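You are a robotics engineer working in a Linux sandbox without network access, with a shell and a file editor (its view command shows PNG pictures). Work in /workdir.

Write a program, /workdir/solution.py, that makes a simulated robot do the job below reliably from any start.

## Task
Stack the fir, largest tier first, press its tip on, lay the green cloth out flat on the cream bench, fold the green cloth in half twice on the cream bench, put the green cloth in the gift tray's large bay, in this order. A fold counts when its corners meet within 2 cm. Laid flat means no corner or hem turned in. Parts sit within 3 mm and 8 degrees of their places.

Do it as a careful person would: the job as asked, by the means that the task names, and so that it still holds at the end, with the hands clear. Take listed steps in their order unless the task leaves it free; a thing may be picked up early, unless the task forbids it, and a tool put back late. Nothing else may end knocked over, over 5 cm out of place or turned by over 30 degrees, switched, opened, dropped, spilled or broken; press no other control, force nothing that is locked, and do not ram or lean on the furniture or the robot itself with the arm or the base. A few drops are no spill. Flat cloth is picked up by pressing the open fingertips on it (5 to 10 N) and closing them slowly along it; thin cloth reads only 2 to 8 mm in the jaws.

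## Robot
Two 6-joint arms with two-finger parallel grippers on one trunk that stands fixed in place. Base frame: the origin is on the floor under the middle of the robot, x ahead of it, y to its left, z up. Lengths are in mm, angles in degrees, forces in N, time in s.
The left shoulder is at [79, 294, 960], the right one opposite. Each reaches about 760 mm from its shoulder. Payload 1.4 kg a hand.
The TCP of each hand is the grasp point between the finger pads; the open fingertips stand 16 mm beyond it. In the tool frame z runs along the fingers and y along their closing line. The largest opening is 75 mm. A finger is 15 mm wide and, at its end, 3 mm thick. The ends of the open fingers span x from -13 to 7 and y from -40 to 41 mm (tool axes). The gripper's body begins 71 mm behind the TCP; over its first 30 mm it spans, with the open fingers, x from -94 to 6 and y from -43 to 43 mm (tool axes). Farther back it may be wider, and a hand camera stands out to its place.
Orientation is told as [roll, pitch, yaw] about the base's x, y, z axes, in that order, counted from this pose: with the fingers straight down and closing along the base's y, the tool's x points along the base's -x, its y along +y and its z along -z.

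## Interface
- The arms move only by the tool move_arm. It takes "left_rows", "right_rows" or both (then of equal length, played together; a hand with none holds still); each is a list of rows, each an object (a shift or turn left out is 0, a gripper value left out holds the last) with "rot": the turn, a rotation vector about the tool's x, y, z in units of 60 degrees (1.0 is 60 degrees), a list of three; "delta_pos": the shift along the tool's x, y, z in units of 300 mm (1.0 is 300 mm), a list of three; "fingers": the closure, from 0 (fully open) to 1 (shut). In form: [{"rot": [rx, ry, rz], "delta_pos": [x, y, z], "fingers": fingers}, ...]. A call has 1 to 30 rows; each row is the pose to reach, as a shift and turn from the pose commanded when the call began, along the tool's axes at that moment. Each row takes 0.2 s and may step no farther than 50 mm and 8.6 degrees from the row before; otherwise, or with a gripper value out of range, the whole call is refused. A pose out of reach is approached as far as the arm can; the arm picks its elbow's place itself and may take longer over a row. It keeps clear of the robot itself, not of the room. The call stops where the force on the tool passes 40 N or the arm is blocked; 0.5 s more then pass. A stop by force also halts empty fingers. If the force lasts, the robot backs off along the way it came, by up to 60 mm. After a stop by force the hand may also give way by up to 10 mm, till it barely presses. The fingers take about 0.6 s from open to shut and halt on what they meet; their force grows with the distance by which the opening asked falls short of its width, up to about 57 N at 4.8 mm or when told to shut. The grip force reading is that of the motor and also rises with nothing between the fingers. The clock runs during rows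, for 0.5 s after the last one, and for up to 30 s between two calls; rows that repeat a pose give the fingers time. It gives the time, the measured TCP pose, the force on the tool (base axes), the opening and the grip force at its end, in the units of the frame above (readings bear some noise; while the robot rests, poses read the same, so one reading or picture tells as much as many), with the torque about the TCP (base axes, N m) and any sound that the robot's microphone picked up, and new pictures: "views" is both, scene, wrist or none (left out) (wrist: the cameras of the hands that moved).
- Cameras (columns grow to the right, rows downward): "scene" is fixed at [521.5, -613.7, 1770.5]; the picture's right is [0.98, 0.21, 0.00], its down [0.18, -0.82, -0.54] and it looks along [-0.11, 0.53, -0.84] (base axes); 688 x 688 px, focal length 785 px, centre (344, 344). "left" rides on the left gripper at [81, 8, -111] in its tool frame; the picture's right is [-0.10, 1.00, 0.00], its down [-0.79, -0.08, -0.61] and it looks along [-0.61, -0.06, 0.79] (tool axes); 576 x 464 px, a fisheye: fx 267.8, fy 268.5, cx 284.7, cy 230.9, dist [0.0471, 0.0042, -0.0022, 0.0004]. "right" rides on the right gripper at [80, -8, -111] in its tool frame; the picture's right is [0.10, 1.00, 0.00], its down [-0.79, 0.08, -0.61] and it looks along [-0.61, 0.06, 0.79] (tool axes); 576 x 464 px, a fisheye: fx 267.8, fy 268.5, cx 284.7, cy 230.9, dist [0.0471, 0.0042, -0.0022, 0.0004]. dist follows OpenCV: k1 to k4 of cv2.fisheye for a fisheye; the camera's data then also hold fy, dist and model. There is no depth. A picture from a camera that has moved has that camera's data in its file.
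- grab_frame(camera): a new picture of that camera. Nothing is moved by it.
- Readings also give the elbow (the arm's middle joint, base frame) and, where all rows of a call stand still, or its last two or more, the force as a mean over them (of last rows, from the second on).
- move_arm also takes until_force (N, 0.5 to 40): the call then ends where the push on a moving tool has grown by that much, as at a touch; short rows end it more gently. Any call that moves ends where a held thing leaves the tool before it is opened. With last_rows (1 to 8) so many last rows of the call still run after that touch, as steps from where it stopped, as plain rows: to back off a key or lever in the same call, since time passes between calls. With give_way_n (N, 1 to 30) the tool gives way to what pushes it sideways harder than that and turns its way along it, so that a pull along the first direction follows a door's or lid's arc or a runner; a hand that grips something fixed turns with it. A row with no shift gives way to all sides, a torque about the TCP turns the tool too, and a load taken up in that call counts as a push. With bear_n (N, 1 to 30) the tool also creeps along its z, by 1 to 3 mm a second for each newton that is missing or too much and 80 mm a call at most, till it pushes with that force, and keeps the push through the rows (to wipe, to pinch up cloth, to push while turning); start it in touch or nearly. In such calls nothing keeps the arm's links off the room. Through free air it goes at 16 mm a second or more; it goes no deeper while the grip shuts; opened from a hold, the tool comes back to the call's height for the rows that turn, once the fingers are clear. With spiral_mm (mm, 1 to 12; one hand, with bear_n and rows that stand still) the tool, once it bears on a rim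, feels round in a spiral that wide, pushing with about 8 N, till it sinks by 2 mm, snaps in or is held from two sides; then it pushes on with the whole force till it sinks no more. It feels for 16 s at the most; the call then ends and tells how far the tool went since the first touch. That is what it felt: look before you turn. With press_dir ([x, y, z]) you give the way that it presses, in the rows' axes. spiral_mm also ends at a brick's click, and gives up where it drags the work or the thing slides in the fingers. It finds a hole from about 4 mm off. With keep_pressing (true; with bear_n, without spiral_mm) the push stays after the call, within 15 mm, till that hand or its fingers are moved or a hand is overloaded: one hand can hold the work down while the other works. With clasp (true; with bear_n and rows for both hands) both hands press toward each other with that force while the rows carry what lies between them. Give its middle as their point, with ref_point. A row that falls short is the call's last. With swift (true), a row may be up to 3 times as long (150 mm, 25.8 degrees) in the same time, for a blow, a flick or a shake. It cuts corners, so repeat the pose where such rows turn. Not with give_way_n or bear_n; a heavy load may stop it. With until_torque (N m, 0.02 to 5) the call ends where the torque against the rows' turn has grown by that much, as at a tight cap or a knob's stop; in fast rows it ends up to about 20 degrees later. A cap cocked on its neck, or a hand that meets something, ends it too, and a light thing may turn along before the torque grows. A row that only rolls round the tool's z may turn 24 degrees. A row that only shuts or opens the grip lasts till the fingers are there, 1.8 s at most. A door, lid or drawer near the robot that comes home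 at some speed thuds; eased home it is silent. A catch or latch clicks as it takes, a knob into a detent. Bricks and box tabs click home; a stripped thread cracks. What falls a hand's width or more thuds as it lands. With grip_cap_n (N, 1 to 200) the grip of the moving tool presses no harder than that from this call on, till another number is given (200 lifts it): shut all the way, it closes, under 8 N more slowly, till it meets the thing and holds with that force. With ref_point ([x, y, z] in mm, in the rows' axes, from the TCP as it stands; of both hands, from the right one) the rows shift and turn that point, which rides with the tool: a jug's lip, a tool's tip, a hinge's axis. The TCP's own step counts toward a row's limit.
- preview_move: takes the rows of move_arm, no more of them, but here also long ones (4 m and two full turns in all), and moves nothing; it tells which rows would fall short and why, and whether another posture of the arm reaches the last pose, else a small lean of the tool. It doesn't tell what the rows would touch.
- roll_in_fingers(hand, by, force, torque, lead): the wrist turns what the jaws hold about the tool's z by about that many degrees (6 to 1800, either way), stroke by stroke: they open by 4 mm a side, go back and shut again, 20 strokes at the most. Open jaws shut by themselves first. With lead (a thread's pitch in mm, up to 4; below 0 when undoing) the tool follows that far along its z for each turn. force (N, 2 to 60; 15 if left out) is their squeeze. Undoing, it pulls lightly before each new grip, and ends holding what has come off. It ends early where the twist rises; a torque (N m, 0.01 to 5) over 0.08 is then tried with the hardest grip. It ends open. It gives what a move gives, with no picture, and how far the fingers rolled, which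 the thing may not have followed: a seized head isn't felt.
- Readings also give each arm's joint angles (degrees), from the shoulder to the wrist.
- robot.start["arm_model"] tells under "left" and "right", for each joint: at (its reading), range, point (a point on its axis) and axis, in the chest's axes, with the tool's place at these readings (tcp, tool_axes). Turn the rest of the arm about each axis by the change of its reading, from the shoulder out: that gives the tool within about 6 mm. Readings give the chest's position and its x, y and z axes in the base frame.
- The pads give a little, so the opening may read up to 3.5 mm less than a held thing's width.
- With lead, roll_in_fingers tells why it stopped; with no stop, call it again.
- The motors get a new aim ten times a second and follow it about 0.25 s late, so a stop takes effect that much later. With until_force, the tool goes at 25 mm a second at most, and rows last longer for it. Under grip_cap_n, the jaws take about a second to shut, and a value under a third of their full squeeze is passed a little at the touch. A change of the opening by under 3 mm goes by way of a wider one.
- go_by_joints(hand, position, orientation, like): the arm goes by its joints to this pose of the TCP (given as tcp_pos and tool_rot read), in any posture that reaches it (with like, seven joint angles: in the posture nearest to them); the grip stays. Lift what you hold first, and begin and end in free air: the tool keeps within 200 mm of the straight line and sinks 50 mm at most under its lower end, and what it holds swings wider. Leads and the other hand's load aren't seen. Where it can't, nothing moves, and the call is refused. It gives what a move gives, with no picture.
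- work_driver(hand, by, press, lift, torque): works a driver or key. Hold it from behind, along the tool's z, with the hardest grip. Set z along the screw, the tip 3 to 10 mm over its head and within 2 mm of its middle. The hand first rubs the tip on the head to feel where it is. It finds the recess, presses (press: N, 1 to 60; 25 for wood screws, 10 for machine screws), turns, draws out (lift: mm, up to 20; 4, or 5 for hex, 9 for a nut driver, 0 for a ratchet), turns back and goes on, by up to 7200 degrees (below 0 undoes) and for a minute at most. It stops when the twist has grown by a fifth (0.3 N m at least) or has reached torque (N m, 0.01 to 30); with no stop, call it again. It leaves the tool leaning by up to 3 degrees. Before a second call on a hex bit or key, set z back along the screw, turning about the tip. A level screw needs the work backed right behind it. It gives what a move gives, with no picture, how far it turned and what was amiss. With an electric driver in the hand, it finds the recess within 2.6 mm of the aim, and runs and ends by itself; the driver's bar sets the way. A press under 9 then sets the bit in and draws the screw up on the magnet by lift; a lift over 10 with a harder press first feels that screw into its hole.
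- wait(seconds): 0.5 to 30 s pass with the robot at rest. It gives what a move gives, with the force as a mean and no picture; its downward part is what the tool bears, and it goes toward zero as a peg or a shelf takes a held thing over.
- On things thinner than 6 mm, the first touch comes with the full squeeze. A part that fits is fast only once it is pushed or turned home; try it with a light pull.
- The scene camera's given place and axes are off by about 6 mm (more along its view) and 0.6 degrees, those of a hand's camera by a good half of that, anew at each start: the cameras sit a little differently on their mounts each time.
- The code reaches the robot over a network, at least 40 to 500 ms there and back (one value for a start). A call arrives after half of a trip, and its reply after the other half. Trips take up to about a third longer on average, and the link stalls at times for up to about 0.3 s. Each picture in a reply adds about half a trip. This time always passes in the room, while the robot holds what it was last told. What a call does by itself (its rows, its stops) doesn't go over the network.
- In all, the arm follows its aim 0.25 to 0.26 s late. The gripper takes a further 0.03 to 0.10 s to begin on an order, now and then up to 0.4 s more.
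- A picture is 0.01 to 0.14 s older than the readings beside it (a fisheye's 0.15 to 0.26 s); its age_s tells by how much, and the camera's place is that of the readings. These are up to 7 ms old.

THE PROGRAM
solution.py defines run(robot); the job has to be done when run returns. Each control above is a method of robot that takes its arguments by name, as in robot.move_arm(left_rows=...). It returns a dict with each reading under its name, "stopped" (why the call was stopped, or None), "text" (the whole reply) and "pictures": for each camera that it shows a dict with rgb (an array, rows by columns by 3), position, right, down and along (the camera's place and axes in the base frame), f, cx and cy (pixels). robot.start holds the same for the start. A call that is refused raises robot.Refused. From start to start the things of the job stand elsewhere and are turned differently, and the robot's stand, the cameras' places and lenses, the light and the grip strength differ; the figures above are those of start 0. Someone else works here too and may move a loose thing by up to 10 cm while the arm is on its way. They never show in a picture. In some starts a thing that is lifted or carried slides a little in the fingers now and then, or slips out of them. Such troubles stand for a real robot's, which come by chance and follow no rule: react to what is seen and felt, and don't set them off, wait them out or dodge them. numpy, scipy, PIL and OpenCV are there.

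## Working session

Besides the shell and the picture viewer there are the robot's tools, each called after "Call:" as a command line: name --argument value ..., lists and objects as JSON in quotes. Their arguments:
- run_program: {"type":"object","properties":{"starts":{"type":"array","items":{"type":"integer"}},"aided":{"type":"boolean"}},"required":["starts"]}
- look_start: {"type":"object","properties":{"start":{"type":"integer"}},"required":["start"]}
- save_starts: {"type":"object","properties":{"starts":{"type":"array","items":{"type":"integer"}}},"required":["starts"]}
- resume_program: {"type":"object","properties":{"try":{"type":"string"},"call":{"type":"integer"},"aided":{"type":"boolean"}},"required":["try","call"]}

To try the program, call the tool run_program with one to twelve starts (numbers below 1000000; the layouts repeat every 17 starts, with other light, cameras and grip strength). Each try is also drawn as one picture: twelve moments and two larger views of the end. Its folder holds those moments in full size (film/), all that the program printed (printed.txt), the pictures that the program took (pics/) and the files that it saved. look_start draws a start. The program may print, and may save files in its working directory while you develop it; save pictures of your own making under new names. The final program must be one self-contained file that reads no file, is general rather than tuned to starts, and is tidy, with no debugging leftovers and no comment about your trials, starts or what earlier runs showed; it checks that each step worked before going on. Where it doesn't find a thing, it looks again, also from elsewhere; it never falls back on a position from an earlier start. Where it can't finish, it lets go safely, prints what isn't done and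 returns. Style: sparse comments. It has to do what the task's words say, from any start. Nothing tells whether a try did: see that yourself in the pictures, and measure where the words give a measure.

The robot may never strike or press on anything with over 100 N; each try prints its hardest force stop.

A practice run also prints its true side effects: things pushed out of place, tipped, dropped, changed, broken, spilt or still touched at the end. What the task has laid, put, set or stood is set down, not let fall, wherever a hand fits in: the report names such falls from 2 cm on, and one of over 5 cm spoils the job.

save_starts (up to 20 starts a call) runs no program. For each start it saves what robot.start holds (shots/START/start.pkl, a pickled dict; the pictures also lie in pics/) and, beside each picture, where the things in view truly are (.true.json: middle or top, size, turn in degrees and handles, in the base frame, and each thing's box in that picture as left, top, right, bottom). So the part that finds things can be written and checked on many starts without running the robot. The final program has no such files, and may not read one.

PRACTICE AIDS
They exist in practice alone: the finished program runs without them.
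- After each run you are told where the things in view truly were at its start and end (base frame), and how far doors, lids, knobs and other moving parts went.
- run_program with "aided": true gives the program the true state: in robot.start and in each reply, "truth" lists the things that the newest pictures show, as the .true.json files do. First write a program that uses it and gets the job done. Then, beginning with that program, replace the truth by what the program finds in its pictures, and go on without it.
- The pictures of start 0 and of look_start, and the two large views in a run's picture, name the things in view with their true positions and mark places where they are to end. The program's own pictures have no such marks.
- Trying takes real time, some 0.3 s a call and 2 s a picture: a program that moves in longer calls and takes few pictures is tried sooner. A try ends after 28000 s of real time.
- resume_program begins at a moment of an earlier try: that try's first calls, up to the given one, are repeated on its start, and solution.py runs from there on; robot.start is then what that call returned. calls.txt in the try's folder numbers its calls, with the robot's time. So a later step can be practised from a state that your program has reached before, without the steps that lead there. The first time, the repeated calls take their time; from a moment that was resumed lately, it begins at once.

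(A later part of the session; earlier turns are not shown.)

```bash
cd /workdir; cat src/h_cloth.py
```

```text
# --------------------------------------------------------------- the cloth

NEAREST = 214.0  # the least x at which the fingers clear the robot's platform
CREASE_LEAD = 2.5  # the half that comes to lie on top gains twice this much
OVERHANG = 29.0
NIP_OFF_EDGE = 8.0
NIP_OFF_HEM = 50.0
FOLD_SLACK = 6.0  # a released end creeps on by this much as it straightens
CREASE_BITE = 18.0
CREASE_SLANT = 12.0  # with more, the hand's camera would brush the fir


class Cloth:
    """Flattens the cloth, folds it twice and lays it into the tray."""

    def __init__(self, cell):
        self.cell = cell
        self.size, self.height = CLOTH_SIZE, 1.0
        self.sheet = self.doubted = None

    def note(self, views, expected):
        """Take the cloth's shape from some views. Returns the points of its outline where it is hidden, or None."""
        outline = find_outline(views, self.cell.bench, BENCH_Z + self.height)
        if outline is None:
            return None
        beyond = at(outline + 5 * outward_normals(outline), BENCH_Z + self.height)
        hidden = np.all([view.sample(view.blind, beyond) for view in views], 0)
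        self.sheet = Sheet(outline, ~hidden & self.cell.on_bench(outline, 3 + self.height), self.size, expected)
        seen(self, views[-1]); say('hidden', hidden.sum())  #dev
        return outline[hidden]

    def look(self, expected=None):
        """Find the cloth with the scene camera or, once it is thick, from straight above. The hands look at what stays hidden."""
        cell = self.cell
        points = cell.bench_points() if expected is None else at(
            place(expected, grid(-self.size / 2 - 45, self.size / 2 + 60, 30).reshape(-1, 2)), BENCH_Z)
        views = [cell.peer(expected) if self.height > 5 else cell.overlook(points)]
        hidden = self.note(views, expected)
        for spot in place(cell.bench, [[-50, 250], [-50, 0], [0, -280]]):
            if hidden is not None and len(hidden) < 5 + 5 * self.height:
                return
            views.append(cell.peer(spot if hidden is None else hidden[cdist(hidden, hidden).sum(1).argmin()]))
            say('NOTE peer')  #dev
            hidden = self.note(views, expected)
        if hidden is None:
            raise Failed('the cloth was not found')

    def still_there(self, view):
        """Whether a hand's view has the cloth where it was. A doubt that a fresh look did not bear out is dropped."""
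        middle = self.sheet.frame[:2]
        there = self.sheet.shows_in(view) or self.doubted is not None and norm(middle - self.doubted) < 6
        self.doubted = None if there else middle
        return there

    def has_room(self, frame, size, margin):
        """Whether a flat sheet would lie on the bench, clear of the tray."""
        hems = place(frame, sides(box(size), 40, 0)[0])
        return (self.cell.on_bench(hems, margin).all()
                and (np.abs(local(self.cell.tray, hems)) - TRAY_SIZE / 2).max(1).min() > margin + 18)

    def places(self, ideal, middle, size):
        """A few frames near an ideal one from which a sheet, its middle so far along, has room."""
        shifts = np.array([[x, y, yaw] for x in range(-40, 101, 10) for y in range(-120, 201, 20) for yaw in (-12, 0, 12)], float)
        found = []
        for frame in ideal + shifts[np.argsort(norm(shifts * [1, 0.5, 3]))]:
            if all(norm((frame - other) * [1, 0.6, 2.5]) > 28 for other in found) and self.has_room(ahead(frame, middle), size, 20):
                found.append(frame)
        return found[:10]

    def flatten(self):
        self.cell.note_tray(self.cell.overlook(self.cell.bench_points()))
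        self.look()
        before = np.inf
        for attempt in range(10):
            depth, normal = self.sheet.flap()
            lack = self.size - self.sheet.measured
            if depth < 14 + 2 * np.clip(attempt - 2, 0, 4):
                if lack.max() < 12:
                    return
                # A whole hem is turned in. Of the two that it may be, the farther one was not draped last.
                normal = heading(wrap(self.sheet.frame[2] + 90 * lack.argmax(), 180))
            if attempt < 9:
                step('d')  #dev
                self.drape(normal, shake=depth > max(0.6 * before, 40) and normal[0] < -0.6)
            before = depth
        raise Failed('the cloth does not lie flat')

    def drape(self, normal, shake):
        """Let one side hang over the near edge, held by two fingers, so that it falls open, and draw it up again."""
        cell = self.cell
        edge = cell.bench[0] - BENCH_SIZE[0] / 2
        yaw = wrap(bearing(-normal))
        yaw -= np.clip(yaw, -12, 12)
        for attempt, offset in enumerate((0, 0, -30, 30, 0, -60)):
            frame, size, corners = self.sheet.facing(yaw)
            spots, yaw = self.sheet.spots(24, 5), frame[2]
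            pins = spots[cdist(corners[1:3], spots).argmin(1)]
            hold = np.array([*pins.mean(0), yaw + wrap(bearing(pins[1] - pins[0]) - 90 - yaw)])
            front, side = local(frame, hold)
            spread = np.clip(size[1] + 2 - norm(corners[2] - corners[1]), 0, 16) * unit(pins - hold[:2]) / 2
            ways = None
            for y in (125, 150, 100, 175, 70) if abs(hold[2]) < 20 + 3 * attempt else ():
                frames = stages(hold, np.array([max(edge + 22, NEAREST), y + side, 0.0]),
                                np.array([max(edge + 20, 255) + size[0] / 2 + front, y + side, hold[2] - yaw]))
                ways = finger_ways(cell, carried(pins, frames) + np.linspace(0, spread, len(frames), axis=1))
                say('drape', hold, y, spread[0], bool(ways))  #dev
                if ways:
                    break
            if not ways:
                yaw += self.shift(hold, np.array([edge - local(hold, self.sheet.outline)[:, 0].min() + 5, 125 + offset + side, 0.0]))
            elif self.tow(ways, frames, 10, frames[:, 0].argmin(), shake):
                return
        raise Failed('the hands cannot take hold of the cloth')

    def shift(self, frame, goal):
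        """Slide the cloth under a finger or two, so that a frame on it comes nearer to a goal. Returns the turn made."""
        cell, sheet = self.cell, self.sheet
        mass, ring = sheet.spots(0, 30), sheet.outline - 28 * outward_normals(sheet.outline)
        spots = sheet.spots(22, 8)
        spots = spots[np.unique(cdist(np.vstack([sheet.corners, ring[::35]]), spots).argmin(1))]
        start = np.array([*mass.mean(0), frame[2]])
        end = np.array([*place(goal, local(frame, start)), goal[2]])
        most = np.clip(end[2] - start[2], -95, 95)
        for count, share, swing in ((2, most / (end[2] - start[2] + 1e-9) if abs(most) > 10 else 1, most), (2, 1, most / 2), (1, 1, 0)):
            frames = stages(start, start + [*share * (end - start)[:2], swing])
            tracks = [track for track in carried(spots, frames) if cell.on_bench(track, 15).all() and track[:, 0].min() > NEAREST]
            moved = carried(mass, frames)
            options = sorted((option for option in itertools.combinations(tracks, count) if count == 1 or norm(option[0][0] - option[1][0]) > 130),
                             key=lambda option: strain(moved, option))
            for option in options[:40]:
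                ways = finger_ways(cell, option)
                if ways:
                    say('shift', frames[0], frames[-1], [local(sheet.frame, t[0]) for t in option], 'strain', round(strain(moved, option)), round(strain(moved, options[0])))  #dev
                    return swing * self.tow(ways, frames, 7)
        raise Failed('the cloth is out of reach')

    def tow(self, ways, frames, force, halt=0, shake=False):
        """Move the cloth through some frames under the shut fingers, and look at it. Tells whether it was there."""
        expected = self.sheet.frame
        there = self.approach({hand: (*way[0], 0) for hand, way in ways.items()})
        if there:
            reached = frames[self.slide(ways, force, halt, shake)]
            self.leave(ways)
            expected = np.array([*place(reached, local(frames[0], expected)), expected[2] + reached[2] - frames[0][2]])
        self.look(expected)
        return there

    def slide(self, ways, force, halt, shake):
        """Bear on the cloth along some ways, with a halt or a shake at one pose. Returns the index of the pose reached."""
        aims = self.cell.press({hand: way[0] for hand, way in ways.items()}, force)
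        offsets = {hand: aims[hand][0] - way[0][0] for hand, way in ways.items()}
        last = min(map(len, ways.values())) - 1
        for k, end in itertools.pairwise([*range(0, halt, 3), *range(halt, last, 3), last]):
            if shake and k == halt:
                say('NOTE shake')  #dev
                self.cell.drive({hand: [(hand.aim[0] + [x, 0, 0], hand.aim[1], 0) for x in [70, 70, 0, 0] * 3 + [0] * 4]
                                 for hand in ways}, swift=True)
            legs = {hand: way[k:end + 1] for hand, way in ways.items()}
            if not self.proceed({hand: [hand.pushing(p + offsets[hand], R, force, unit(p - q)) for (q, _), (p, R) in zip(leg, leg[1:])]
                                 for hand, leg in legs.items()}, step=15, rest=2):
                return k + 1
            lags = {hand: leg[-1][0] - hand.pose[0] for hand, leg in legs.items()}
            say('   lags', list(lags.values()))  #dev
            for hand, lag in lags.items():
                # Too much push does no harm, too little loses the cloth. A finger that has lost it drags on the bench.
                lack = 0.35 * (force - hand.force[2]) + 0.3 * (lag[2] + offsets[hand][2])
                level = offsets[hand] + 0.5 * (lag - np.mean(list(lags.values()), 0) * (len(lags) - 1))
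                offsets[hand] = at(np.clip(level, -12, 12), offsets[hand][2] - np.clip(lack, -0.3 if hand.force[2] < force + 10 else -1.5, 2.5))
                if norm(lag) > 24:
                    offsets[hand] = HOVER * UP
        return -1

    def fold_hanging(self):
        """Lift the cloth by the line of the crease, so that the halves hang together, and lay it on its side."""
        for force in (9, 10, 11, 12, 13):
            frame, (length, width), corners = self.sheet.facing(0)
            folded, ends = np.array([length / 2, width]), corners.reshape(2, 2, 2).mean(1) + CREASE_LEAD * heading(frame[2])
            start = np.array([*ends.mean(0), bearing(ends[1] - ends[0]) - 90])
            goals = self.places(np.array([360, frame[1], 0]), length / 4 - 10, folded)
            plan = length < width and plan_hoist(self.cell, along(*ends[::-1], 999, 22), start, goals, length / 2 - 15)
            if not plan:
                goal = self.places(np.array([420, 0, 0]), 0, sorted(self.size))[0]
                self.shift(frame, goal + [0, 0, np.copysign(90, frame[2]) * (length > width)])
            elif not self.pinch(plan[0], force):
                self.look(self.sheet.frame)
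                if self.sheet.flap()[0] > 25:
                    self.flatten()
            else:
                crease = self.carry(*plan[1])
                self.size, self.height = folded, 3.0
                self.look(ahead([*crease, 0], length / 4 - 10))
                self.check_fold()
                return
        raise Failed('the hands cannot take hold of the cloth')

    def check_fold(self):
        """Layers that are askew or fall short show as an outline of the wrong size or with a corner missing."""
        say('NOTE', 'chk%+d%+d,%d' % (*(self.sheet.measured - self.size), self.sheet.flap()[0]))  #dev
        if np.abs(self.sheet.measured - self.size).max() > 28 or self.sheet.flap()[0] > 40:
            raise Failed('the corners of the fold do not meet')
        self.size = self.sheet.size = self.sheet.measured

    def off_edge(self, point):
        """How far a point is beyond the bench's left edge."""
        return local(self.cell.bench, point)[1] - BENCH_SIZE[1] / 2

    def edge_grip(self, spot, yaw):
        """Position, slope and slant for the left hand where a line from a spot crosses the left edge, or None."""
        cell = self.cell
        p = at(spot + (self.off_edge(spot) - NIP_OFF_EDGE) * heading(yaw), BENCH_Z + 1)
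        for slope, slant in itertools.product((20, 26, 32), (45, 52, 38)):
            R = bite(-90, slope, slant)
            balls = hand_balls(p, R, 60)
            if (all(slack('left', *cell.left.as_read(q, R)) > 3 and cell.clearance(cell.left, q, R, 60, alone=True) > 3
                    for q in (p, p + 30 * UP, at(p - 55 * R[:, 2], p[2])))
                    and block_gap(balls[norm(balls[:, :3] - p) > 45], (cell.bench, BENCH_SIZE, 0, BENCH_Z)) > 2):
                return p, slope, slant
        return None

    def push(self, finger, goal):
        """Slide and turn the cloth under one finger, from one frame to another."""
        frames = stages(finger, (finger + 3 * goal) / 4, goal)
        ways = finger_ways(self.cell, [frames[:, :2]], frames[:, 2] - finger[2])
        say('push', finger, goal, bool(ways))  #dev
        if not ways:
            raise Failed('the cloth is out of reach')
        return self.tow(ways, frames, 5)

    def clamp(self, hand, tip, R, least):
        """Bring the upper finger down on the lower one, which stays at a point. Tells whether flat layers are held."""
        self.proceed({hand: [jaw_pose(tip, R, gap) for gap in np.linspace(hand.gap, 0, int(hand.gap / 5) + 1)[1:]]}, rest=3)
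        say('PINCH', [hand.width]); wrist(self.cell, hand, 'in')  #dev
        return least < hand.width < 6

    def nip(self, p, R):
        """Scoop up what hangs over the edge with the left hand's lower finger, and clamp it."""
        cell, hand = self.cell, self.cell.left

        def way(*places):
            return [jaw_pose(p - at(out * unit(R[:2, 2]), -rise), R, 60) for out, rise in places]

        cell.travel(hand, *way((45, 40))[0], views='wrist')
        view = cell.glance(hand)
        stash(cell, 'edge', view)  #dev
        if not self.still_there(view):
            return False
        cell.follow({hand: way((62, 0), (55, -33), (3, -33))}, step=14, rest=1)
        cell.follow({hand: way((4, -20), (10, -9), (10, 1), (0, 1))}, step=7, rest=1)
        wrist(cell, hand, 'in')  #dev
        if self.clamp(hand, p + 2 * UP, R, 1.5):
            return True
        cell.follow({hand: way((0, 1), (3, -33), (55, -33), (55, 50))}, step=7)
        return False

    def take_end(self):
        """Slide the strip's left end out over the bench's edge and take both its layers."""
        for attempt in range(12):
            frame, _, corners = self.sheet.facing(-90)
            hem, across = unit(corners[3] - corners[2]), -NIP_OFF_HEM * perp(heading(frame[2]))
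            if self.off_edge(corners[3]) < -5 or not attempt:
                length = norm(corners[3] - corners[2])
            spot = corners[2] + length * hem + across
            grip, short = self.edge_grip(spot, frame[2]), OVERHANG - self.off_edge(spot)
            say('edge', spot, frame, length, round(short), grip)  #dev
            if abs(frame[2] + 90) > 10 or not grip:
                self.shift(frame, np.array([440, min(frame[1], 150), -90]))
            elif abs(short) > 3 + attempt / 4:
                # A long tow straightens the strip, so it is measured again before its end goes out of sight.
                finger = ahead(frame, max(OVERHANG, OVERHANG - short) + 22 - length / 2)
                self.push(finger, finger + [0, short - OVERHANG - 14 if short > 75 else short + np.sign(short), 0])
            elif self.nip(grip[0], bite(-90, *grip[1:])):
                return *grip, local(frame, grip[0]) - local(frame, spot) - [0, NIP_OFF_HEM]
            else:
                self.look(self.sheet.frame)
        raise Failed('the cloth cannot be taken at the edge')

    def fold_over(self):
        """Take the strip's left end and lay it on its right end."""
        hand = self.cell.left
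        p, slope, slant, (inward, aside) = self.take_end()
        frame, size, corners = self.sheet.facing(-90)
        yaw = frame[2]
        q = at(place([*corners[2], yaw], [-inward - FOLD_SLACK, aside - 2]), p[2])
        forward, span = unit(q - p), norm(q - p)
        say('grip', inward, aside, q)  #dev
        knots = [(p + 0.13 * span * forward + 0.15 * span * UP, slope + 20), ((p + q) / 2 + 0.42 * span * UP, 90)]
        knots += [(q + a * forward + b * UP, angle) for a, b, angle in ((-27, 75, 130), (-5, 45, 140), (0, 14, 145))]
        way = [(spot, bite(yaw, angle, slant - 90 - yaw)) for spot, angle in knots]
        self.proceed({hand: way}, step=10, rest=2)
        q, R = way[-1]
        wrist(self.cell, hand, 'down')  #dev
        self.let_go(hand, [(q + a * forward + b * UP, R) for a, b in ((0, 4), (20, 6), (42, 10), (50, 70))], 16)
        self.size, self.height = size * [0.5, 1] - [5, 0], 9.0
        self.look(ahead([*corners[1:3].mean(0), yaw], -self.size[0] / 2))
        self.check_fold()

    def let_go(self, hand, way, gap):
        """Open the jaws a little and draw them out from under the cloth."""
        self.proceed({hand: [(*pose, gap) for pose in tilted_way(hand, way)]}, step=10)

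    def swing_round(self, frame, goals):
        """Draw the packet round to one of some goals under a finger, set where the bench's friction does not twist it."""
        mass, spots = self.sheet.spots(0, 15), self.sheet.spots(26, 8)
        crushing = np.maximum(45 - self.size[0] / 2 - local(frame, spots)[:, 0], 0)
        options = []
        for goal in goals:
            frames = arc(frame, goal)
            drag = unit(carried(mass, frames[:2])[:, 1] - mass)
            torque = np.abs(dot(mass - spots[:, None], perp(drag)).mean(1))
            cost = torque + crushing - 0.2 * (spots - mass.mean(0)) @ unit(drag.mean(0)) + 0.1 * norm(goal - goals.mean(0))
            options.append((cost.min(), spots[cost.argmin()], frames))
        for cost, spot, frames in sorted(options, key=lambda option: option[0]):
            ways = finger_ways(self.cell, [carried(spot, frames)], frames[:, 2] - frame[2])
            if ways:
                say('swing', frame, frames[-1], local(frame, spot), round(cost), [h.side for h in ways])  #dev
                return (frames[-1, 2] - frame[2]) * self.tow(ways, frames, 5)
        raise Failed('the cloth is out of reach')

    @staticmethod
    def crease_way(nose, slope):
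        return [jaw_pose(at(ahead(nose, s), BENCH_Z + 3), bite(nose[2], slope, CREASE_SLANT, 90), 45) for s in (-16, CREASE_BITE)]

    def take_crease(self, nose, slope):
        """Slide the right hand's lower finger under the bulge of the second crease, and clamp it."""
        cell, hand = self.cell, self.cell.right
        first, last = self.crease_way(nose, slope)
        if not self.approach({hand: first}):
            return False
        offset = (cell.press({hand: first[:2]}, 2)[hand][0] - first[0]) * UP
        self.proceed({hand: [(p + offset, R) for p, R, _ in (first, first, last)]}, step=3, rest=2)
        if self.clamp(hand, at(ahead(nose, CREASE_BITE), BENCH_Z + 5) + offset, last[1], 1.8 if slope < 40 else 1.1):
            return True
        cell.follow({hand: [last, first, (first[0] + HOVER * UP, first[1])]}, step=7)
        return False

    def haul(self, nose, slope, bay):
        """Draw the packet low over the rim, so that it never hangs, and let go of it on the bay's floor."""
        hand = self.cell.right
        start, aside = local(bay, hand.pose[0])
        rim, end = BAY_SIZE / 2, CREASE_BITE - self.size[0] / 2 - 5
        way = []
        for s in np.linspace(start, end, 21)[1:]:
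            share = np.interp(s, [rim, start], [0, 1])
            z = np.interp(s, [end, end + 40, rim - 50, rim + 30, start - 30, start], [19, 39, 52, 52, 22, 5])
            way.append((at(place(bay, [s, share ** 2 * (aside + 24) - 24]), BENCH_Z + z),
                        bite(bay[2] + share * (nose[2] - bay[2]), np.interp(s, [end, end + 60, start - 80, start], [66, 60, 60, slope]), CREASE_SLANT, 90)))
        way = tilted_way(hand, way)
        self.proceed({hand: way}, step=12, rest=2)
        self.let_go(hand, [(at(ahead(bay, end - back), BENCH_Z + z), way[-1][1]) for back, z in ((0, 22), (13, 39), (25, 63), (30, 100))], 24)

    def pack(self):
        """Turn the packet's second crease toward the tray, take it there and draw it into the large bay."""
        cell = self.cell
        bay, yaw, slope = np.array([*place(cell.tray, BAY_CENTRE), cell.tray[2] + 90]), -90.0, 32.0
        yaw, slope = VAR.get('pack', (yaw, slope))  #dev
        for _ in range(10):
            say('NOTE', 'bay%d' % np.abs(local(bay, self.sheet.outline)).max())  #dev
            if np.abs(local(bay, self.sheet.outline)).max() < BAY_SIZE / 2 + 7:
                return self.check_fold()
            frame, _, corners = self.sheet.facing(yaw)
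            # Toward the first crease the bulge's inner loop lies close to its outer one.
            nose, yaw = at(corners[[0, 3]].mean(0) - min(slope - 12, 32) * perp(heading(frame[2])), frame[2]), frame[2]
            distance, aside = local(bay, nose)
            say('nose', nose, distance, aside)  #dev
            if distance < 30:
                self.push(ahead(nose, 45), at(place(bay, [40 - self.size[0] / 2, -24]), bay[2]))
            elif not (abs(yaw - bay[2]) < 20 and distance > 190 and abs(aside + 20) < 70
                      and all(cell.right.reaches(*pose[:2]) and cell.clearance(cell.right, *pose, alone=True) > 8 for pose in self.crease_way(nose, slope))):
                halfway = abs(yaw - bay[2]) > 110
                spots = place(bay, grid([350, -50], [451, 31], 20).reshape(-1, 2) + [60 * halfway, 0])
                yaw += self.swing_round(frame, at(spots, bay[2] + halfway * (yaw - bay[2]) / 2))
            elif self.take_crease(nose, slope):
                self.haul(nose, slope, bay)
                self.look(bay)
            else:
                # Steeper jaws reach farther over the bulge.
                slope = min(slope + 12, 66)
                self.look(self.sheet.frame)
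        raise Failed('the cloth is not in the bay')

    def approach(self, poses):
        """Bring the hands over some poses (position, rotation, gap). Tells whether they see the cloth where it was."""
        cell = self.cell
        cell.make_way(cell.other(next(iter(poses))))
        for hand, (p, R, gap) in poses.items():
            cell.warm_up(hand)
            if not cell.travel(hand, p + HOVER * UP, R, gap, views='wrist'):
                return False
            view = cell.glance(hand)
            stash(cell, 'hover', view, outline=self.sheet.outline, gripper=np.packbits(view.gripper))  #dev
            if not self.still_there(view):
                return False
        return True

    def leave(self, hands):
        self.cell.follow({hand: tilted_way(hand, [(at(hand.pose[0], BENCH_Z + z), hand.pose[1]) for z in (5, 20, 35, 50)])[1:]
                          for hand in hands}, step=16)

    def pinch(self, poses, force):
        """Gather a ridge of cloth in each hand."""
        if not self.approach({hand: (*pose, PINCH_GAP) for hand, pose in poses.items()}):
            return False
        aims = self.cell.press(poses, force)
        # Unless both fingertips bear alike, one drags the cloth along and the ridge forms off the middle.
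        for _ in range(5):
            torques = {hand: hand.torque @ R[:, 0] for hand, (_, R) in aims.items()}
            say('   torques', np.array(list(torques.values())) * 100)  #dev
            if max(map(abs, torques.values())) < 0.08:
                break
            aims = {hand: (p, R @ turn([2.5 * torques[hand], 0, 0])) for hand, (p, R) in aims.items()}
            self.cell.follow({hand: [hand.pushing(*pose, force)] for hand, pose in aims.items()}, rest=2)
        self.proceed({hand: [(*hand.pushing(*pose, force), gap) for gap in np.linspace(PINCH_GAP, 0, 9)[1:]]
                      for hand, pose in aims.items()}, rest=1)
        say('PINCH', [hand.width for hand in poses])  #dev
        if all(hand.width > HELD_WIDTH for hand in poses):
            return True
        self.proceed({hand: [(p + 5 * UP, R), (p + 5 * UP, R, 25)] for hand, (p, R) in poses.items()}, rest=1)
        self.leave(poses)
        return False

    def proceed(self, ways, **options):
        """Follow some ways, going on after a stop or two. Tells whether the hands got to their ends."""
        for _ in range(3):
            if self.cell.follow(ways, **options):
                return True
            done = np.argmin(np.sum([[norm(p - hand.pose[0]) + sum(abs(g - hand.width) for g in gap) for p, _, *gap in way]
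                                     for hand, way in ways.items()], 0))
            ways = {hand: way[min(done + 1, len(way) - 1):] for hand, way in ways.items()}
        return False

    def carry(self, up, down, away):
        """Hoist the pinched cloth, lay it down and let go. Returns where its crease lies."""
        self.proceed(up, step=24, rest=2)
        self.proceed(down, step=16, rest=1)
        ends = {hand: way[-1] for hand, way in down.items()}
        self.proceed({hand: [(p + (2 + 8 * abs(R[2, 1])) * UP, R, 16)] for hand, (p, R) in ends.items()}, rest=2)
        self.proceed(away, step=10)
        return np.mean([p[:2] for p, _ in ends.values()], 0)
```

```bash
cd /workdir; sed -n 280,330p src/e_fir.py; cat src/z_main.py
```

```text
        say('fetch', part.name, hand.side, spot)  #dev
        return self.pick_up(hand, part, R) and self.put_down(hand, part, spot, there)

    def rake(self, part):
        """Draw a part that cannot be grasped where it stands a little way, under the shut fingertips."""
        cell, centre = self.cell, self.cell.parts[part]
        others = np.array([other for other in cell.parts.values() if other is not centre] + [cell.post])
        options = []
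        for hand in cell.hands:
            radial = bearing(centre - SHOULDER[hand.side][:2])
            top = at(centre + 6 * heading(radial), BENCH_Z + part.height - 3 * (part is TIP))
            for lean, spin, veer in itertools.product(range(0, 71, 7), (90, -90), range(-180, 180, 20)):
                R, shift = attitude(radial, lean) @ turn([0, 0, spin]), 65 * heading(radial + veer)
                poses = [(top + at(k * shift, z), R) for k, z in ((0, 25.0), (0, 0.0), (1, 0.0), (1, 30.0))]
                if (min(slack(hand.side, *hand.roughly(*pose)) for pose in poses) > 1
                        and tray_gap(np.array([[*centre + shift, BENCH_Z, part.radius]]), cell.tray) > 10
                        and all(cell.clearance(hand, *pose, 0, centre, alone=True) > 1 for pose in poses)):
                    room = cdist(along(centre + 0.3 * shift, centre + shift, 10), others).min()
                    effort = lean + norm(top - SHOULDER[hand.side])
                    options.append((2 * min(room, 75) - norm(centre + shift - [400, cell.bench[1] - 60]) - 0.2 * effort, hand, poses))
        if not options:
            return
        _, hand, poses = max(options, key=lambda option: option[0])
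        say('rake', hand.side, poses[1][0], poses[2][0], round(angle_between(poses[0][1][:, 2], -UP)))  #dev
        cell.warm_up(hand)
        cell.make_way(cell.other(hand))
        cell.travel(hand, *poses[0], 0, views='wrist')
        cell.glance(hand)
        p, R = cell.press({hand: poses[1]}, 3)[hand]
        cell.glide(hand, *hand.pushing(p + poses[2][0] - poses[1][0], R, 3), step=8, rest=1)
        cell.glide(hand, *poses[3], step=15)

    def free_place(self, hand, part, lean, near):
        """A roomy place beside the tray, and the rotation with which the hand sets a part there."""
        cell, heights = self.cell, (BENCH_Z, BENCH_Z + 45)
        others = [centre for other, centre in cell.parts.items() if other is not part]
        places = []
        for spot in place(cell.tray, grid([-100, TRAY_SIZE[1] / 2 + 45], [260, TRAY_SIZE[1] / 2 + 200], 20).reshape(-1, 2)):
            room = min([norm(spot - centre) for centre in others] + [110])
            if room > 66 and norm(spot - SHOULDER['right'][:2]) < 545:
                places.append((room - 0.1 * norm(spot - near), spot))
        for _, spot in sorted(places, key=lambda entry: -entry[0]):
            R = self.best_attitude(hand, part, spot, [lean], heights)[1]
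            if R is not None and self.best_attitude(cell.right, part, spot, self.THREADING_LEANS[:1], heights, 50)[0] > 16:
                return spot, R
        raise Failed(f'there is no free place for the {part.name}')

    def holds(self, hand, part):
        return -5 < hand.width - 2 * part.radius < 2

    def put_down(self, hand, part, spot, R):
def withdraw(cell):
    """Set down whatever the hands hold and take them clear of the bench."""
    for hand in cell.hands:
        try:
            p, R = hand.pose
            if hand.gap < 1 and hand.width > HELD_WIDTH:
                cell.glide(hand, at(p, BENCH_Z + 6), R, step=10, until_force=15)
                cell.grip(hand, min(hand.width + 20, 75))
            hand.load = 0.0
            cell.make_way(hand)
        except cell.robot.Refused as refusal:
            print(f'The {hand.side} hand could not withdraw: {refusal}')


def run(robot):
    cell = Cell(robot)
    cloth = Cloth(cell)
    steps = [('find the bench', cell.learn_room), ('stack the fir and press its tip on', Fir(cell).build),
             ('lay the cloth flat', cloth.flatten), ('fold it once', cloth.fold_hanging),
             ('fold it again', cloth.fold_over), ('put it in the large bay', cloth.pack)]
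    try:
        while steps:
            step(' pgfcbr'[len(steps)])  #dev
            steps[0][1]()
            steps.pop(0)
    except (Failed, robot.Refused) as reason:
        print(f'Stopped, since {reason}. Not done: {", ".join(name for name, _ in steps)}.')
    withdraw(cell)
```

```bash
cd /workdir; cat src/c_arm.py src/d_cell.py
```

```text
# -------------------------------------------------------------------- arms

SHOULDER = {'left': np.array([60.0, 300.0, 960.0]), 'right': np.array([60.0, -300.0, 960.0])}
UPPER_ARM, FOREARM, ELBOW_KINK, WRIST_LINK = 264.0, 252.2, 13.76, 74.0
JOINT_RANGE = np.array([[-140, 140], [-60, 112], [27, 165], [-85, 85], [8, 172], [-114, 114]], float)
TCP = np.array([0.0, 0.0, -16.0])
WRIST = np.array([-44.0, 0.0, -182.4])
STIFFNESS = np.array([400.0, 400.0, 400.0, 20.0, 15.0, 10.0]) * 1000  # N mm a radian
FRICTION = 0.4
PLATFORM = (np.array([-20.0, 0.0, 0.0]), np.array([360.0, 860.0]), 793.0, 853.0)


def solve_arm(side, p, R):
    """Joint angles for poses; out of reach shows as an elbow below its range."""
    x, y, z = np.moveaxis(R, -1, 0)
    w = p + R @ WRIST - SHOULDER[side]
    out = at(unit(w[..., :2]), 0.0)
    pitch = np.degrees(np.arctan2(dot(z, out), z[..., 2])) % 360
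    link = heading(pitch)
    span = np.stack([w[..., 2], norm(w[..., :2]) - 20], -1) - WRIST_LINK * link
    c = (dot(span, span) - UPPER_ARM ** 2 - FOREARM ** 2) / (2 * UPPER_ARM * FOREARM)
    bend = np.degrees(np.arccos(np.clip(c, -1, 1)))
    lift = bearing(span) - bearing([UPPER_ARM, 0] + FOREARM * heading(bend))
    axis = link[..., 1:] * UP - link[..., :1] * out
    return np.stack([bearing(w), lift, bend + ELBOW_KINK - 100 * np.maximum(c - 1, 0), pitch - lift - bend - ELBOW_KINK,
                     np.degrees(np.arccos(dot(z[..., :2], perp(out)))),
                     np.degrees(np.arctan2(dot(y, axis), -dot(x, axis)))], -1)


def pose_arm(side, q):
    """A point on each joint's axis, the axes, and the hand's pose."""
    plane = turn([0, 0, q[0]])
    shoulder = SHOULDER[side] + 20 * plane[:, 0]
    elbow = shoulder + plane @ turn([0, q[1], 0]) @ UP * UPPER_ARM
    wrist = elbow + plane @ turn([0, q[1] + q[2] - ELBOW_KINK, 0]) @ UP * FOREARM
    link = plane @ turn([0, q[1] + q[2] + q[3] - 180, 0])
    centre = wrist - WRIST_LINK * link[:, 2]
    R = link @ turn([90 - q[4], 0, 0]) @ turn([0, 0, -q[5]]) @ DOWN
    points = np.array([SHOULDER[side], shoulder, elbow, wrist, centre, centre])
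    axes = np.array([UP, plane[:, 1], plane[:, 1], plane[:, 1], link[:, 0], R[:, 2]])
    return points, axes, (centre - R @ WRIST, R)


def slack(side, p, R):
    """How far the joints are from their ends. The elbow counts half, as it turns fast near full stretch."""
    q = solve_arm(side, p, R)
    return (np.minimum(q - JOINT_RANGE[:, 0], JOINT_RANGE[:, 1] - q) * [1, 1, 0.5, 1, 1, 1]).min(-1)


def lowest_corner(R):
    """From a hand's point to the corner on which its leaning fingertips touch down."""
    return R[:, 0] * (-13 if R[2, 0] > 0 else 6)


def hand_balls(p, R, gap):
    """The gripper and its camera as spheres (x, y, z, radius)."""
    finger = np.array([[3, 2, -2, 2], [-3, 2, -2, 2], [3, 3, -15, 3], [-13, 3, -16, 3], [3, 5, -30, 5],
                       [-25, 4, -33, 4], [0, 9, -52, 9], [-40, 4, -46, 4], [-60, 4, -55, 4],
                       [-76, 4, -60, 4], [-90, 4, -64, 4], [-3, 14, -80, 14], [-30, 14, -80, 14]], float)
    finger[:, 1] += gap / 2
    body = [[x, y, -102, 20] for x in (-12, -44, -76) for y in (-25, 25)]
    body += [[-44, 0, -135, 38], [-44, 0, -182, 36], [25, 0, -140, 10], [55, 0, -135, 12], [93, 0, -142, 24]]
    balls = np.vstack([finger, finger * [1, -1, 1, 1], body])
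    return np.column_stack([p + balls[:, :3] @ R.T, balls[:, 3]])


def link_balls(side, p, R):
    """The arm as spheres: first its mount and upper arm (eight), then forearm and wrist."""
    (mount, shoulder, elbow, wrist, centre, _), axes, _ = pose_arm(side, solve_arm(side, p, R))
    kink = np.cross(unit(wrist - elbow), axes[2]) * 45
    points = [mount - 70 * UP, *np.linspace(shoulder, elbow, 7), *np.linspace(elbow + kink, wrist, 7),
              centre + 55 * axes[4]]
    return np.column_stack([points, np.full(len(points), 44.0)])


def arm_balls(side, p, R, gap):
    return np.vstack([hand_balls(p, R, gap), link_balls(side, p, R)])


def lowest(balls):
    return (balls[:, 2] - balls[:, 3]).min()


def ball_gap(a, b):
    return (cdist(a[:, :3], b[:, :3]) - a[:, None, 3] - b[:, 3]).min()


def block_gap(balls, block):
    frame, size, low, high = block
    d = np.column_stack([np.abs(local(frame, balls)) - size / 2,
                         np.abs(balls[:, 2] - (low + high) / 2) - (high - low) / 2])
    return (norm(np.maximum(d, 0)) + np.minimum(d.max(1), 0) - balls[:, 3]).min()


def tray_gap(balls, tray):
    spots = local(tray, balls)
    outside = np.abs(spots) - TRAY_SIZE / 2
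    hollows = [(size / 2 - np.abs(spots - centre)).min(1) for centre, size in ((BAY_CENTRE, BAY_SIZE), SMALL_BAY)]
    level = np.max([norm(np.maximum(outside, 0)) + np.minimum(outside.max(1), 0), *hollows], 0)
    d = np.column_stack([level, balls[:, 2] - TRAY_RIM_Z])
    return (norm(np.maximum(d, 0)) + np.minimum(d.max(1), 0) - balls[:, 3]).min()


def pillar_gap(balls, centre, radius, top):
    d = np.column_stack([norm(balls[:, :2] - centre) - radius, balls[:, 2] - top])
    return (norm(np.maximum(d, 0)) + np.minimum(d.max(1), 0) - balls[:, 3]).min()


def screened(eye, points, balls):
    """Which points the spheres hide from the eye."""
    d, rays = balls[:, :3] - eye, unit(points - eye)
    depth = rays @ d.T
    return ((depth > 0) & ((d * d).sum(1) - depth ** 2 < (balls[:, 3] + 12) ** 2)).any(-1)


class Hand:
    """One arm: its readings, its last aim, and what the pictures told of its true pose."""

    # Spread of six joint zeros, two tilts and three shifts of the mount.
    FIXED = np.square([1.5, 1.5, 1.5, 2.5, 2.5, 4.5, 1.0, 1.3, 10, 10, 6])
    POSTURAL = np.square([0.3, 0.4, 0.4, 0.7, 0.7, 0.5, 0, 0, 1.5, 1.5, 1.5])
    PLAY = np.square([0.04, 0.04, 0.04, 0.15, 0.15, 0.15, 0, 0, 0.2, 0.2, 0.2])
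    POSTURE_SCALE = np.array([25, 25, 30, 35, 25, 60])

    def __init__(self, side, reply):
        self.side = side
        self.read(reply)
        self.aim = self.reading
        self.gap = self.width
        self.fixes, self.fix_weights, self.bias = [], None, np.zeros(6)
        self.tip_pixels = [], []
        self.adrift = True
        self.load = 0.0

    def read(self, reply):
        R = Rotation.from_euler('xyz', reply[self.side + '_tool_rot'], degrees=True).as_matrix() @ DOWN
        self.reading = np.array(reply[self.side + '_tcp_pos']) - R @ TCP, R
        self.width = reply[self.side + '_grip_width']
        self.torque = np.array(reply[self.side + '_ft_torque'])
        self.force = np.array(reply.get(self.side + '_mean force', reply[self.side + '_wrist_force']))

    def posture(self, p, R):
        """The joint angles, and how each source of error moves the hand."""
        q = solve_arm(self.side, p, R)
        points, axes, _ = pose_arm(self.side, q)
        points, axes = np.vstack([points, points[0], points[0]]), np.vstack([axes, np.eye(3)[:2]])
        return q, np.vstack([np.hstack([np.radians(np.cross(axes, p - points)), axes]), np.eye(6)[:3]]).T

    def kernel(self, a, b):
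        near = np.exp(-0.5 * norm((a[0] - b[0]) / self.POSTURE_SCALE) ** 2)
        return (a[1] * (self.FIXED + near * self.POSTURAL)) @ b[1].T

    def error(self, p, R):
        """Mean and covariance of the twist from a read pose to the true one (a Gaussian process)."""
        here = self.posture(p, R)
        cov = self.kernel(here, here) + (here[1] * self.PLAY) @ here[1].T
        if not self.fixes:
            return np.zeros(6), cov
        cross = np.hstack([self.kernel(here, fix) for fix in self.fixes])
        gain = cross @ self.fix_weights
        return gain @ np.concatenate([fix[2] for fix in self.fixes]), cov - gain @ cross.T

    def learn(self, twist, cov, afresh):
        q, J = self.posture(*self.reading)
        if afresh:
            self.fixes = [fix for fix in self.fixes if norm((fix[0] - q) / self.POSTURE_SCALE) > 1.5]
        self.fixes = self.fixes[-59:] + [(q, J, twist, cov + (J * self.PLAY) @ J.T)]
        K = np.block([[self.kernel(a, b) + (a[3] if a is b else 0) for b in self.fixes] for a in self.fixes])
        self.fix_weights = np.linalg.inv(K)
        self.bias = self.error(*self.reading)[0]

    def truly(self, p, R):
        twist = self.error(p, R)[0]
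        return p + twist[:3], turn(twist[3:]) @ R

    def as_read(self, p, R):
        read = p, R
        for _ in range(3):
            twist = self.error(*read)[0]
            read = p - twist[:3], turn(-twist[3:]) @ R
        return read

    def roughly(self, p, R):
        """As read, by the latest error alone."""
        return p - self.bias[:3], turn(-self.bias[3:]) @ R

    def pushing(self, p, R, force, sliding=0.0):
        """The pose to aim at so that the soft joints press down with a force at this one, sliding in a direction."""
        J = self.posture(*self.as_read(p, R))[1][:, :6]
        twist = J @ np.degrees(np.degrees(force * (FRICTION * sliding - UP) @ J[:3]) / STIFFNESS)
        return p + twist[:3], turn(twist[3:]) @ R

    def reaches(self, p, R):
        return slack(self.side, *self.as_read(p, R)) > 0

    @property
    def pose(self):
        return self.truly(*self.reading)

    @property
    def balls(self):
        return arm_balls(self.side, *self.pose, self.width)

    def eye(self, picture):
        """The hand's picture, its camera placed as the fingertips in it show."""
        view, (p, R) = View(picture), self.reading
        weight, pull = 1e-3 * np.eye(3), np.zeros(3)
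        for tip, pixels in zip(np.array([[5.2, -39.8, 0], [5.2, 39.8, 0]]) @ R.T + p, self.tip_pixels):
            pixel = find_fingertip(view, view.project(tip)) if self.width > 74 else None
            if pixel is not None:
                pixels.append(pixel)
            if pixels:
                ray = view.rays(np.median(pixels, 0))
                across = np.eye(3) - np.outer(ray, ray)
                weight, pull = weight + across, pull + across @ (tip - view.t)
        view.t = view.t + np.linalg.solve(weight, pull)
        half = self.width / 2
        shape = np.array([[10, half + 7, 3], [14, half + 24, -62], [14, 52, -90], [5, 45, -130], [0, 35, -190]])
        mask = np.zeros(view.blind.shape, np.uint8)
        cv2.fillPoly(mask, [np.int32(view.project(np.vstack([shape, shape[::-1] * [1, -1, 1]]) @ R.T + p))], 1)
        view.gripper = mask > 0
        return view


def find_fingertip(view, pixel):
    """The apex of the dark finger near a pixel, if it stands against a plain bright ground."""
    u, v = np.int32(pixel) - 16
    patch = cv2.resize(view.rgb[v:v + 32, u:u + 32].max(2), None, fx=4, fy=4)
    ground = np.percentile(patch[:16], 5)
    _, labels = cv2.connectedComponents(np.uint8(patch < (ground + patch.min()) / 2))
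    if ground < 70 or not labels[-1].any():
        return None
    rows, columns = np.nonzero(labels == np.bincount(labels[-1][labels[-1] > 0]).argmax())
    if np.ptp(columns[rows <= rows.min() + 16]) > 44:
        return None
    return np.array([columns[rows <= rows.min() + 4].mean(), rows.min()]) / 4 - 0.375 + [u, v]


# ------------------------------------------------------- moving and looking

class Cell:
    """The robot and what it knows of the bench."""

    def __init__(self, robot):
        self.robot = robot
        self.left, self.right = Hand('left', robot.start), Hand('right', robot.start)
        self.hands = self.left, self.right
        self.camera = View(robot.start['pictures']['scene'])
        self.bench = self.tray = self.post = None
        self.parts = {}
        self.heard = ''

    def other(self, hand):
        return self.right if hand is self.left else self.left

    def drive(self, tracks, **options):
        """Play rows of (position, rotation, gap), given as read. Tells whether they ran to the end."""
        views = options.pop('views', None)
        # A picture is older than its readings, so the arms rest before it.
        count = max(len(track) for track in tracks.values()) + 2 * bool(views)
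        for first in range(0, count, 30):
            rows = {}
            for hand, track in tracks.items():
                p0, R0 = hand.aim
                track = (track + track[-1:] * count)[first:min(first + 30, count)]
                rows[hand.side + '_rows'] = [
                    {'delta_pos': (R0.T @ (p + R @ TCP - p0 - R0 @ TCP) / 300).tolist(),
                     'rot': (turn_of(R0.T @ R) / 60).tolist(),
                     'fingers': float(np.clip(1 - gap / 75, 0, 1))} for p, R, gap in track]
                hand.aim, hand.gap = track[-1][:2], track[-1][2]
            if views and first + 30 >= count:
                options['views'] = views
            self.reply = self.robot.move_arm(**rows, **options)
            self.heard += self.reply.get('heard', '')
            cut = bool(self.reply['stopped']) or 'out of reach' in self.reply['text']
            for hand in self.hands:
                hand.read(self.reply)
                if hand in tracks and cut:
                    hand.aim, hand.adrift = hand.reading, True
            for hand in tracks: trace(self, hand, count, options)  #dev
            if cut:
                return False
        return True

    def follow(self, ways, step=30.0, swing=7.0, rest=0, **options):
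        """Move hands together through true poses (position, rotation[, gap]) on straight lines."""
        knots = {}
        for hand, way in ways.items():
            knots[hand] = [(*hand.aim, hand.gap)]
            for p, R, *gap in way:
                knots[hand].append((*hand.as_read(p, R), gap[0] if gap else knots[hand][-1][2]))
        tracks = {hand: [] for hand in ways}
        for legs in zip(*(zip(k, k[1:]) for k in knots.values())):
            rows = max(max(norm(b[0] - a[0]) / step, norm(turn_of(a[1].T @ b[1])) / swing) for a, b in legs)
            for track, (a, b) in zip(tracks.values(), legs):
                for t in np.linspace(0, 1, max(1, int(np.ceil(rows - 0.1))) + 1)[1:]:
                    track.append((a[0] + t * (b[0] - a[0]), a[1] @ turn(t * turn_of(a[1].T @ b[1])),
                                  a[2] + t * (b[2] - a[2])))
        return self.drive({hand: track + track[-1:] * rest for hand, track in tracks.items()}, **options)

    def glide(self, hand, *pose, **options):
        return self.follow({hand: [pose]}, **options)

    def grip(self, hand, gap, **options):
        return self.drive({hand: [(*hand.aim, gap)] * 2}, **options)

    def clearance(self, hand, p, R, gap, without=None, alone=False):
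        """The room that an arm has at a pose, the bench's top aside."""
        links, balls = link_balls(hand.side, p, R), hand_balls(p, R, gap)
        if hand.load:
            balls = np.vstack([balls, [[*at(p[:2] + hand.load * heading(a), p[2]), 2] for a in range(0, 360, 45)]])
        # The robot guards its own body by the pose that it reads.
        read = np.column_stack([p - hand.bias[:3] + (balls[:, :3] - p) @ turn(hand.bias[3:]), balls[:, 3]])
        gaps = [block_gap(balls, PLATFORM) - 5, block_gap(read, PLATFORM) - 12, ball_gap(balls, links[:8])]
        balls = np.vstack([balls, links[4:]])
        if not alone:
            gaps.append(ball_gap(balls, arm_balls(self.other(hand).side, *self.other(hand).reading, 75)))
        if self.bench is not None:
            gaps.append(BENCH_SIZE[0] / 2 - (local(self.bench, balls)[:, 0] + balls[:, 3]).max())
            gaps.append(tray_gap(balls, self.tray))
        pillars = [(centre, part.radius, BENCH_Z + part.height) for part, centre in self.parts.items()]
        if self.post is not None:
            pillars += [(self.post, *size) for size in FIR_ENVELOPE]
        return min(gaps + [pillar_gap(balls, *pillar) for pillar in pillars if pillar[0] is not without])

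    def route(self, hand, p, R, gap):
        """Read poses on a way by the joints, arching as high and wide as it must."""
        start, goal = solve_arm(hand.side, *hand.aim), solve_arm(hand.side, *hand.as_read(p, R))
        t, rng = np.linspace(0, 1, 61)[:, None], np.random.default_rng(0)
        ramp = np.clip(np.minimum(t, 1 - t) * 4, 0, 1)
        rise = np.array([0, -1, 0, 1, 0, 0])
        detours = [(arch * rise, arch * rise) for arch in (0, 6, 12, 20, 30, 42)]
        detours += list(rng.uniform(5, 35, (70, 2, 1)) * rise + rng.normal(0, [12, 5, 18, 8, 15, 20], (70, 2, 6)))
        best = None
        for rank, (first, last) in enumerate(detours):
            s = np.clip((t - 0.17) / 0.66, 0, 1) if rank else t
            qs = start + s * (goal - start) + ramp * (first + s * (last - first))
            qs[1:-1] = np.clip(qs[1:-1], *(JOINT_RANGE + [-2, 2]).T)
            poses = [pose_arm(hand.side, q)[2] for q in qs]
            room = np.array([min(self.clearance(hand, *pose, max(gap, hand.width)),
                                 lowest(hand_balls(*pose, 75)) - BENCH_Z - 15) for pose in poses[::2]])
            ends = np.minimum(np.where(t[::2, 0] < 0.5, room[0], room[-1]) - 3, 25)
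            lack = min((room - ends - ramp[::2, 0] * (25 - ends)).min(), 0)
            if best is None or lack > best[0] + 1:
                best = lack, poses
            if best[0] >= -1 - 0.05 * rank:
                break
        if best[0] < -2: say('   route lack', round(best[0], 1))  #dev
        return best[1]

    def travel(self, hand, p, R, gap=None, step=42.0, again=True, **options):
        """Go through free air to a true pose."""
        gap = hand.gap if gap is None else gap
        if hand.adrift:
            self.restate_aim(hand)
        poses = [hand.aim] + self.route(hand, p, R, gap)[1:]
        joints = np.abs(np.diff([solve_arm(hand.side, *pose) for pose in poses], axis=0)).max(1)
        cost = np.cumsum([0] + [max(norm(b[0] - a[0]) / step, norm(turn_of(a[1].T @ b[1])) / 8, q / 10, 1e-6)
                                for a, b, q in zip(poses, poses[1:], joints)])
        track = []
        for mark in np.interp(np.linspace(0, cost[-1], int(cost[-1]) + 2)[1:], cost, np.arange(len(cost))):
            i = min(int(mark), len(poses) - 2)
            (pa, Ra), (pb, Rb), t = poses[i], poses[i + 1], mark - i
            track.append((pa + t * (pb - pa), Ra @ turn(t * turn_of(Ra.T @ Rb)), gap))
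        return (self.drive({hand: track + track[-1:]}, **options)
                or again and not hand.load and self.travel(hand, p, R, gap, step / 2, False, **options))

    def restate_aim(self, hand):
        """Rows count from the last commanded pose, which is known only roughly after a move was cut short."""
        q = np.clip(solve_arm(hand.side, *hand.aim), *JOINT_RANGE.T)
        p, R = pose_arm(hand.side, q)[2]
        try:
            self.reply = self.robot.go_by_joints(
                hand=hand.side, position=(p + R @ TCP).tolist(),
                orientation=Rotation.from_matrix(R @ DOWN).as_euler('xyz', degrees=True).tolist())
        except self.robot.Refused:
            say('   RESTATE refused')  #dev
            return
        hand.read(self.reply)
        hand.adrift = bool(self.reply['stopped'])
        hand.aim = hand.reading if hand.adrift else (p, R)
        say('   RESTATE'); trace(self, hand, 0, {})  #dev

    def hide_robot(self, view, hands):
        """Mark what the platform and these arms cover in a view."""
        view = view.posed(view.t, view.R)
        shape = view.blind.shape
        rays = view.rays(grid([1.5, 1.5], shape, 4)[..., ::-1])
        hidden = screened(view.t, view.t + rays, np.vstack([hand.balls for hand in hands]))
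        frame, size, low, high = PLATFORM
        ends = [(at(frame[:2] + k * (size / 2 + 6), z) - view.t) / (rays + 1e-9) for k, z in ((-1, low), (1, high))]
        hidden |= np.maximum(np.minimum(*ends).max(-1), 0) < np.maximum(*ends).min(-1)
        view.blind = view.blind | (cv2.resize(np.uint8(hidden), shape[::-1], interpolation=cv2.INTER_NEAREST) > 0)
        return view

    def picture(self, camera):
        """The picture that came with the last move, else a new one."""
        picture = self.reply['pictures'].pop(camera, None)
        return picture or self.robot.grab_frame(camera=camera)['pictures'][camera]

    def glance(self, hand):
        """The hand's view, placed by the edges of bench and tray; view.hand is the hand's true pose."""
        view, (p, R) = hand.eye(self.picture(hand.side)), hand.reading
        twist, cov = hand.error(p, R)
        view.blind = self.hide_robot(view.moved(twist, p), [self.other(hand)]).blind
        points, inward = room_edges(view, self.bench, self.tray)(self.bench, self.tray)
        blind = view.blind | view.gripper | (cv2.dilate(np.uint8(view.green > 0.15), np.ones((7, 7))) > 0)

        def draw(x):
            trial = view.moved(twist + x, p)
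            return trial.project(points), trial.normals(points, inward)

        for doubt in (0, 1):
            cov = cov + doubt * np.diag(np.square([10, 10, 10, 1.5, 1.5, 1.5]))
            x, info, matched = fit_edges(view.grey, blind, draw, cov, 25, noise=1.5)
            shown = (~pick(blind, draw(x)[0])).sum()
            found = matched.sum() >= max(15 + 25 * doubt, (0.55 + 0.2 * doubt) * shown)
            if found:
                break
        say('   glance' + '?' * doubt, hand.side, matched.sum(), '/', shown, 'twist', twist, 'x', x, 'sd', np.sqrt(np.diag(cov))[:3], np.sqrt(np.diag(np.linalg.inv(np.linalg.inv(cov) + info)))[:3])  #dev
        if not found:
            x = np.zeros(6)
        else:
            own = np.linalg.inv(info + 1e-4 * np.eye(6))
            hand.learn(twist + x + own @ np.linalg.solve(cov, x), own, afresh=doubt)
        view = view.moved(twist + x, p)
        view.hand = p + (twist + x)[:3], turn((twist + x)[3:]) @ R
        return view

    def stand_aside(self, hand, points):
        """Take an arm out of the scene camera's view of some points."""
        def hidden(balls):
            return screened(self.camera.t, points, balls).mean()

        outward, here = np.sign(SHOULDER[hand.side][1]), hand.pose[0]
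        options = []
        for swing in (-25, 0, 25, 50, 75):
            for radius, z, lean in ((215, 985.0, 8), (300, 985.0, 8), (330, 1150.0, 40)):
                p = at(SHOULDER[hand.side][:2] + radius * heading(outward * swing), z)
                R = attitude(outward * swing, lean)
                options.append((hidden(arm_balls(hand.side, p, R, 75)) + 1e-6 * norm(p - here) - 1e-5 * min(swing, 0), p, R))
        least, p, R = min(options, key=lambda option: option[0])
        if hidden(hand.balls) > least:
            self.travel(hand, p, R)

    def make_way(self, hand):
        """Draw an arm back over its own side."""
        outward = np.sign(SHOULDER[hand.side][1])
        p = hand.pose[0]
        if outward * p[1] < 270 or p[2] < 950:
            self.travel(hand, at(SHOULDER[hand.side][:2] + 215 * heading(outward * 25), 985.0), attitude(outward * 25, 8))

    def overlook(self, points):
        """The scene camera's view, with the arms clear of some points."""
        for hand in self.hands:
            self.stand_aside(hand, points)
        self.reply = {'pictures': {}}
        view = View(self.picture('scene')).posed(self.camera.t, self.camera.R)
        return self.hide_robot(view, self.hands)

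    def peer(self, spot):
        """The nearer hand's view straight down at a spot."""
        hand = self.left if spot[1] > 0 else self.right
        self.warm_up(hand)
        self.make_way(self.other(hand))
        radial = bearing(spot[:2] - SHOULDER[hand.side][:2])
        for short, twist in itertools.product((0, 60, -60, 130, 200, 300, 400), (0, 50, -50, 95, -95)):
            R = attitude(radial + twist, bearing([320, short * heading(twist)[0]]) - 16)
            p = at(spot[:2] - short * heading(radial), BENCH_Z + 320) - R @ [100, 0, -127]
            if slack(hand.side, *hand.roughly(p, R)) > 5 and self.clearance(hand, p, R, 75) > 20:
                self.travel(hand, p, R, 75, views='wrist')
                break
        view = self.glance(hand)
        view.blind = view.blind | view.gripper
        return view

    def bench_points(self):
        return at(place(self.bench, grid(-BENCH_SIZE / 2 + 20, BENCH_SIZE / 2, 45).reshape(-1, 2)), BENCH_Z)

    def on_bench(self, points, margin=0.0):
        return (np.abs(local(self.bench, points)) < BENCH_SIZE / 2 - margin).all(-1)

    def learn_room(self):
        """Find bench and tray, then let both hands find themselves over them."""
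        for far in (800, 500, 650):
            room = find_room(self.overlook(at(grid([200, -500], [far, 500], 50).reshape(-1, 2), BENCH_Z)))
            if room:
                break
        else:
            raise Failed('the bench and the tray were not found')
        self.camera, self.bench, self.tray = room
        say('room', self.bench, self.tray)  #dev

    def note_tray(self, view):
        """Follow the tray, and the fir in it, if the scene camera shows that it has been moved."""
        tray = find_tray(view, self.bench)
        say('   tray', None if tray is None else tray - self.tray)  #dev
        if tray is not None and norm((tray - self.tray) * [1, 1, 3]) > 4:
            self.post = None if self.post is None else place(tray, local(self.tray, self.post))
            self.tray = tray

    def warm_up(self, hand):
        """First fixes of a hand's true pose, from high above."""
        outward = np.sign(SHOULDER[hand.side][1])
        for x, y, z, yaw in ((410, 200, 980, 0), (380, 140, 900, -35), (410, 260, 940, 25), (370, 120, 980, -20)):
            if len(hand.fixes) >= 2:
                return
            self.make_way(self.other(hand))
            self.travel(hand, np.array([x, outward * y, z + 30.0 * (outward < 0)]), attitude(outward * yaw, 14), 75, views='wrist')
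            self.glance(hand)
        if not hand.fixes:
            raise Failed(f'the {hand.side} camera does not see the bench')

    def press(self, poses, force):
        """Lower hands onto what lies at their poses and bear on it. Returns the poses that do so."""
        self.follow({hand: [(p + 7 * UP, R)] for hand, (p, R) in poses.items()}, step=14, rest=2)
        free = {hand: 0.6 * hand.force[2] for hand in poses}
        aims = {hand: (p + (p - hand.pose[0]) * [0.6, 0.6, 0], R) for hand, (p, R) in poses.items()}
        for _ in range(6):
            self.follow({hand: [hand.pushing(*aims[hand], force)] for hand in poses}, step=5, rest=2)
            lack = {hand: 0.4 * (aims[hand][0][2] - hand.pose[0][2]) + 0.35 * (force + free[hand] - hand.force[2])
                    for hand in poses}
            if all(abs(depth) < 0.5 + 0.06 * force for depth in lack.values()):
                break
            aims = {hand: (p - lack[hand] * UP, R) for hand, (p, R) in aims.items()}
        return aims
```

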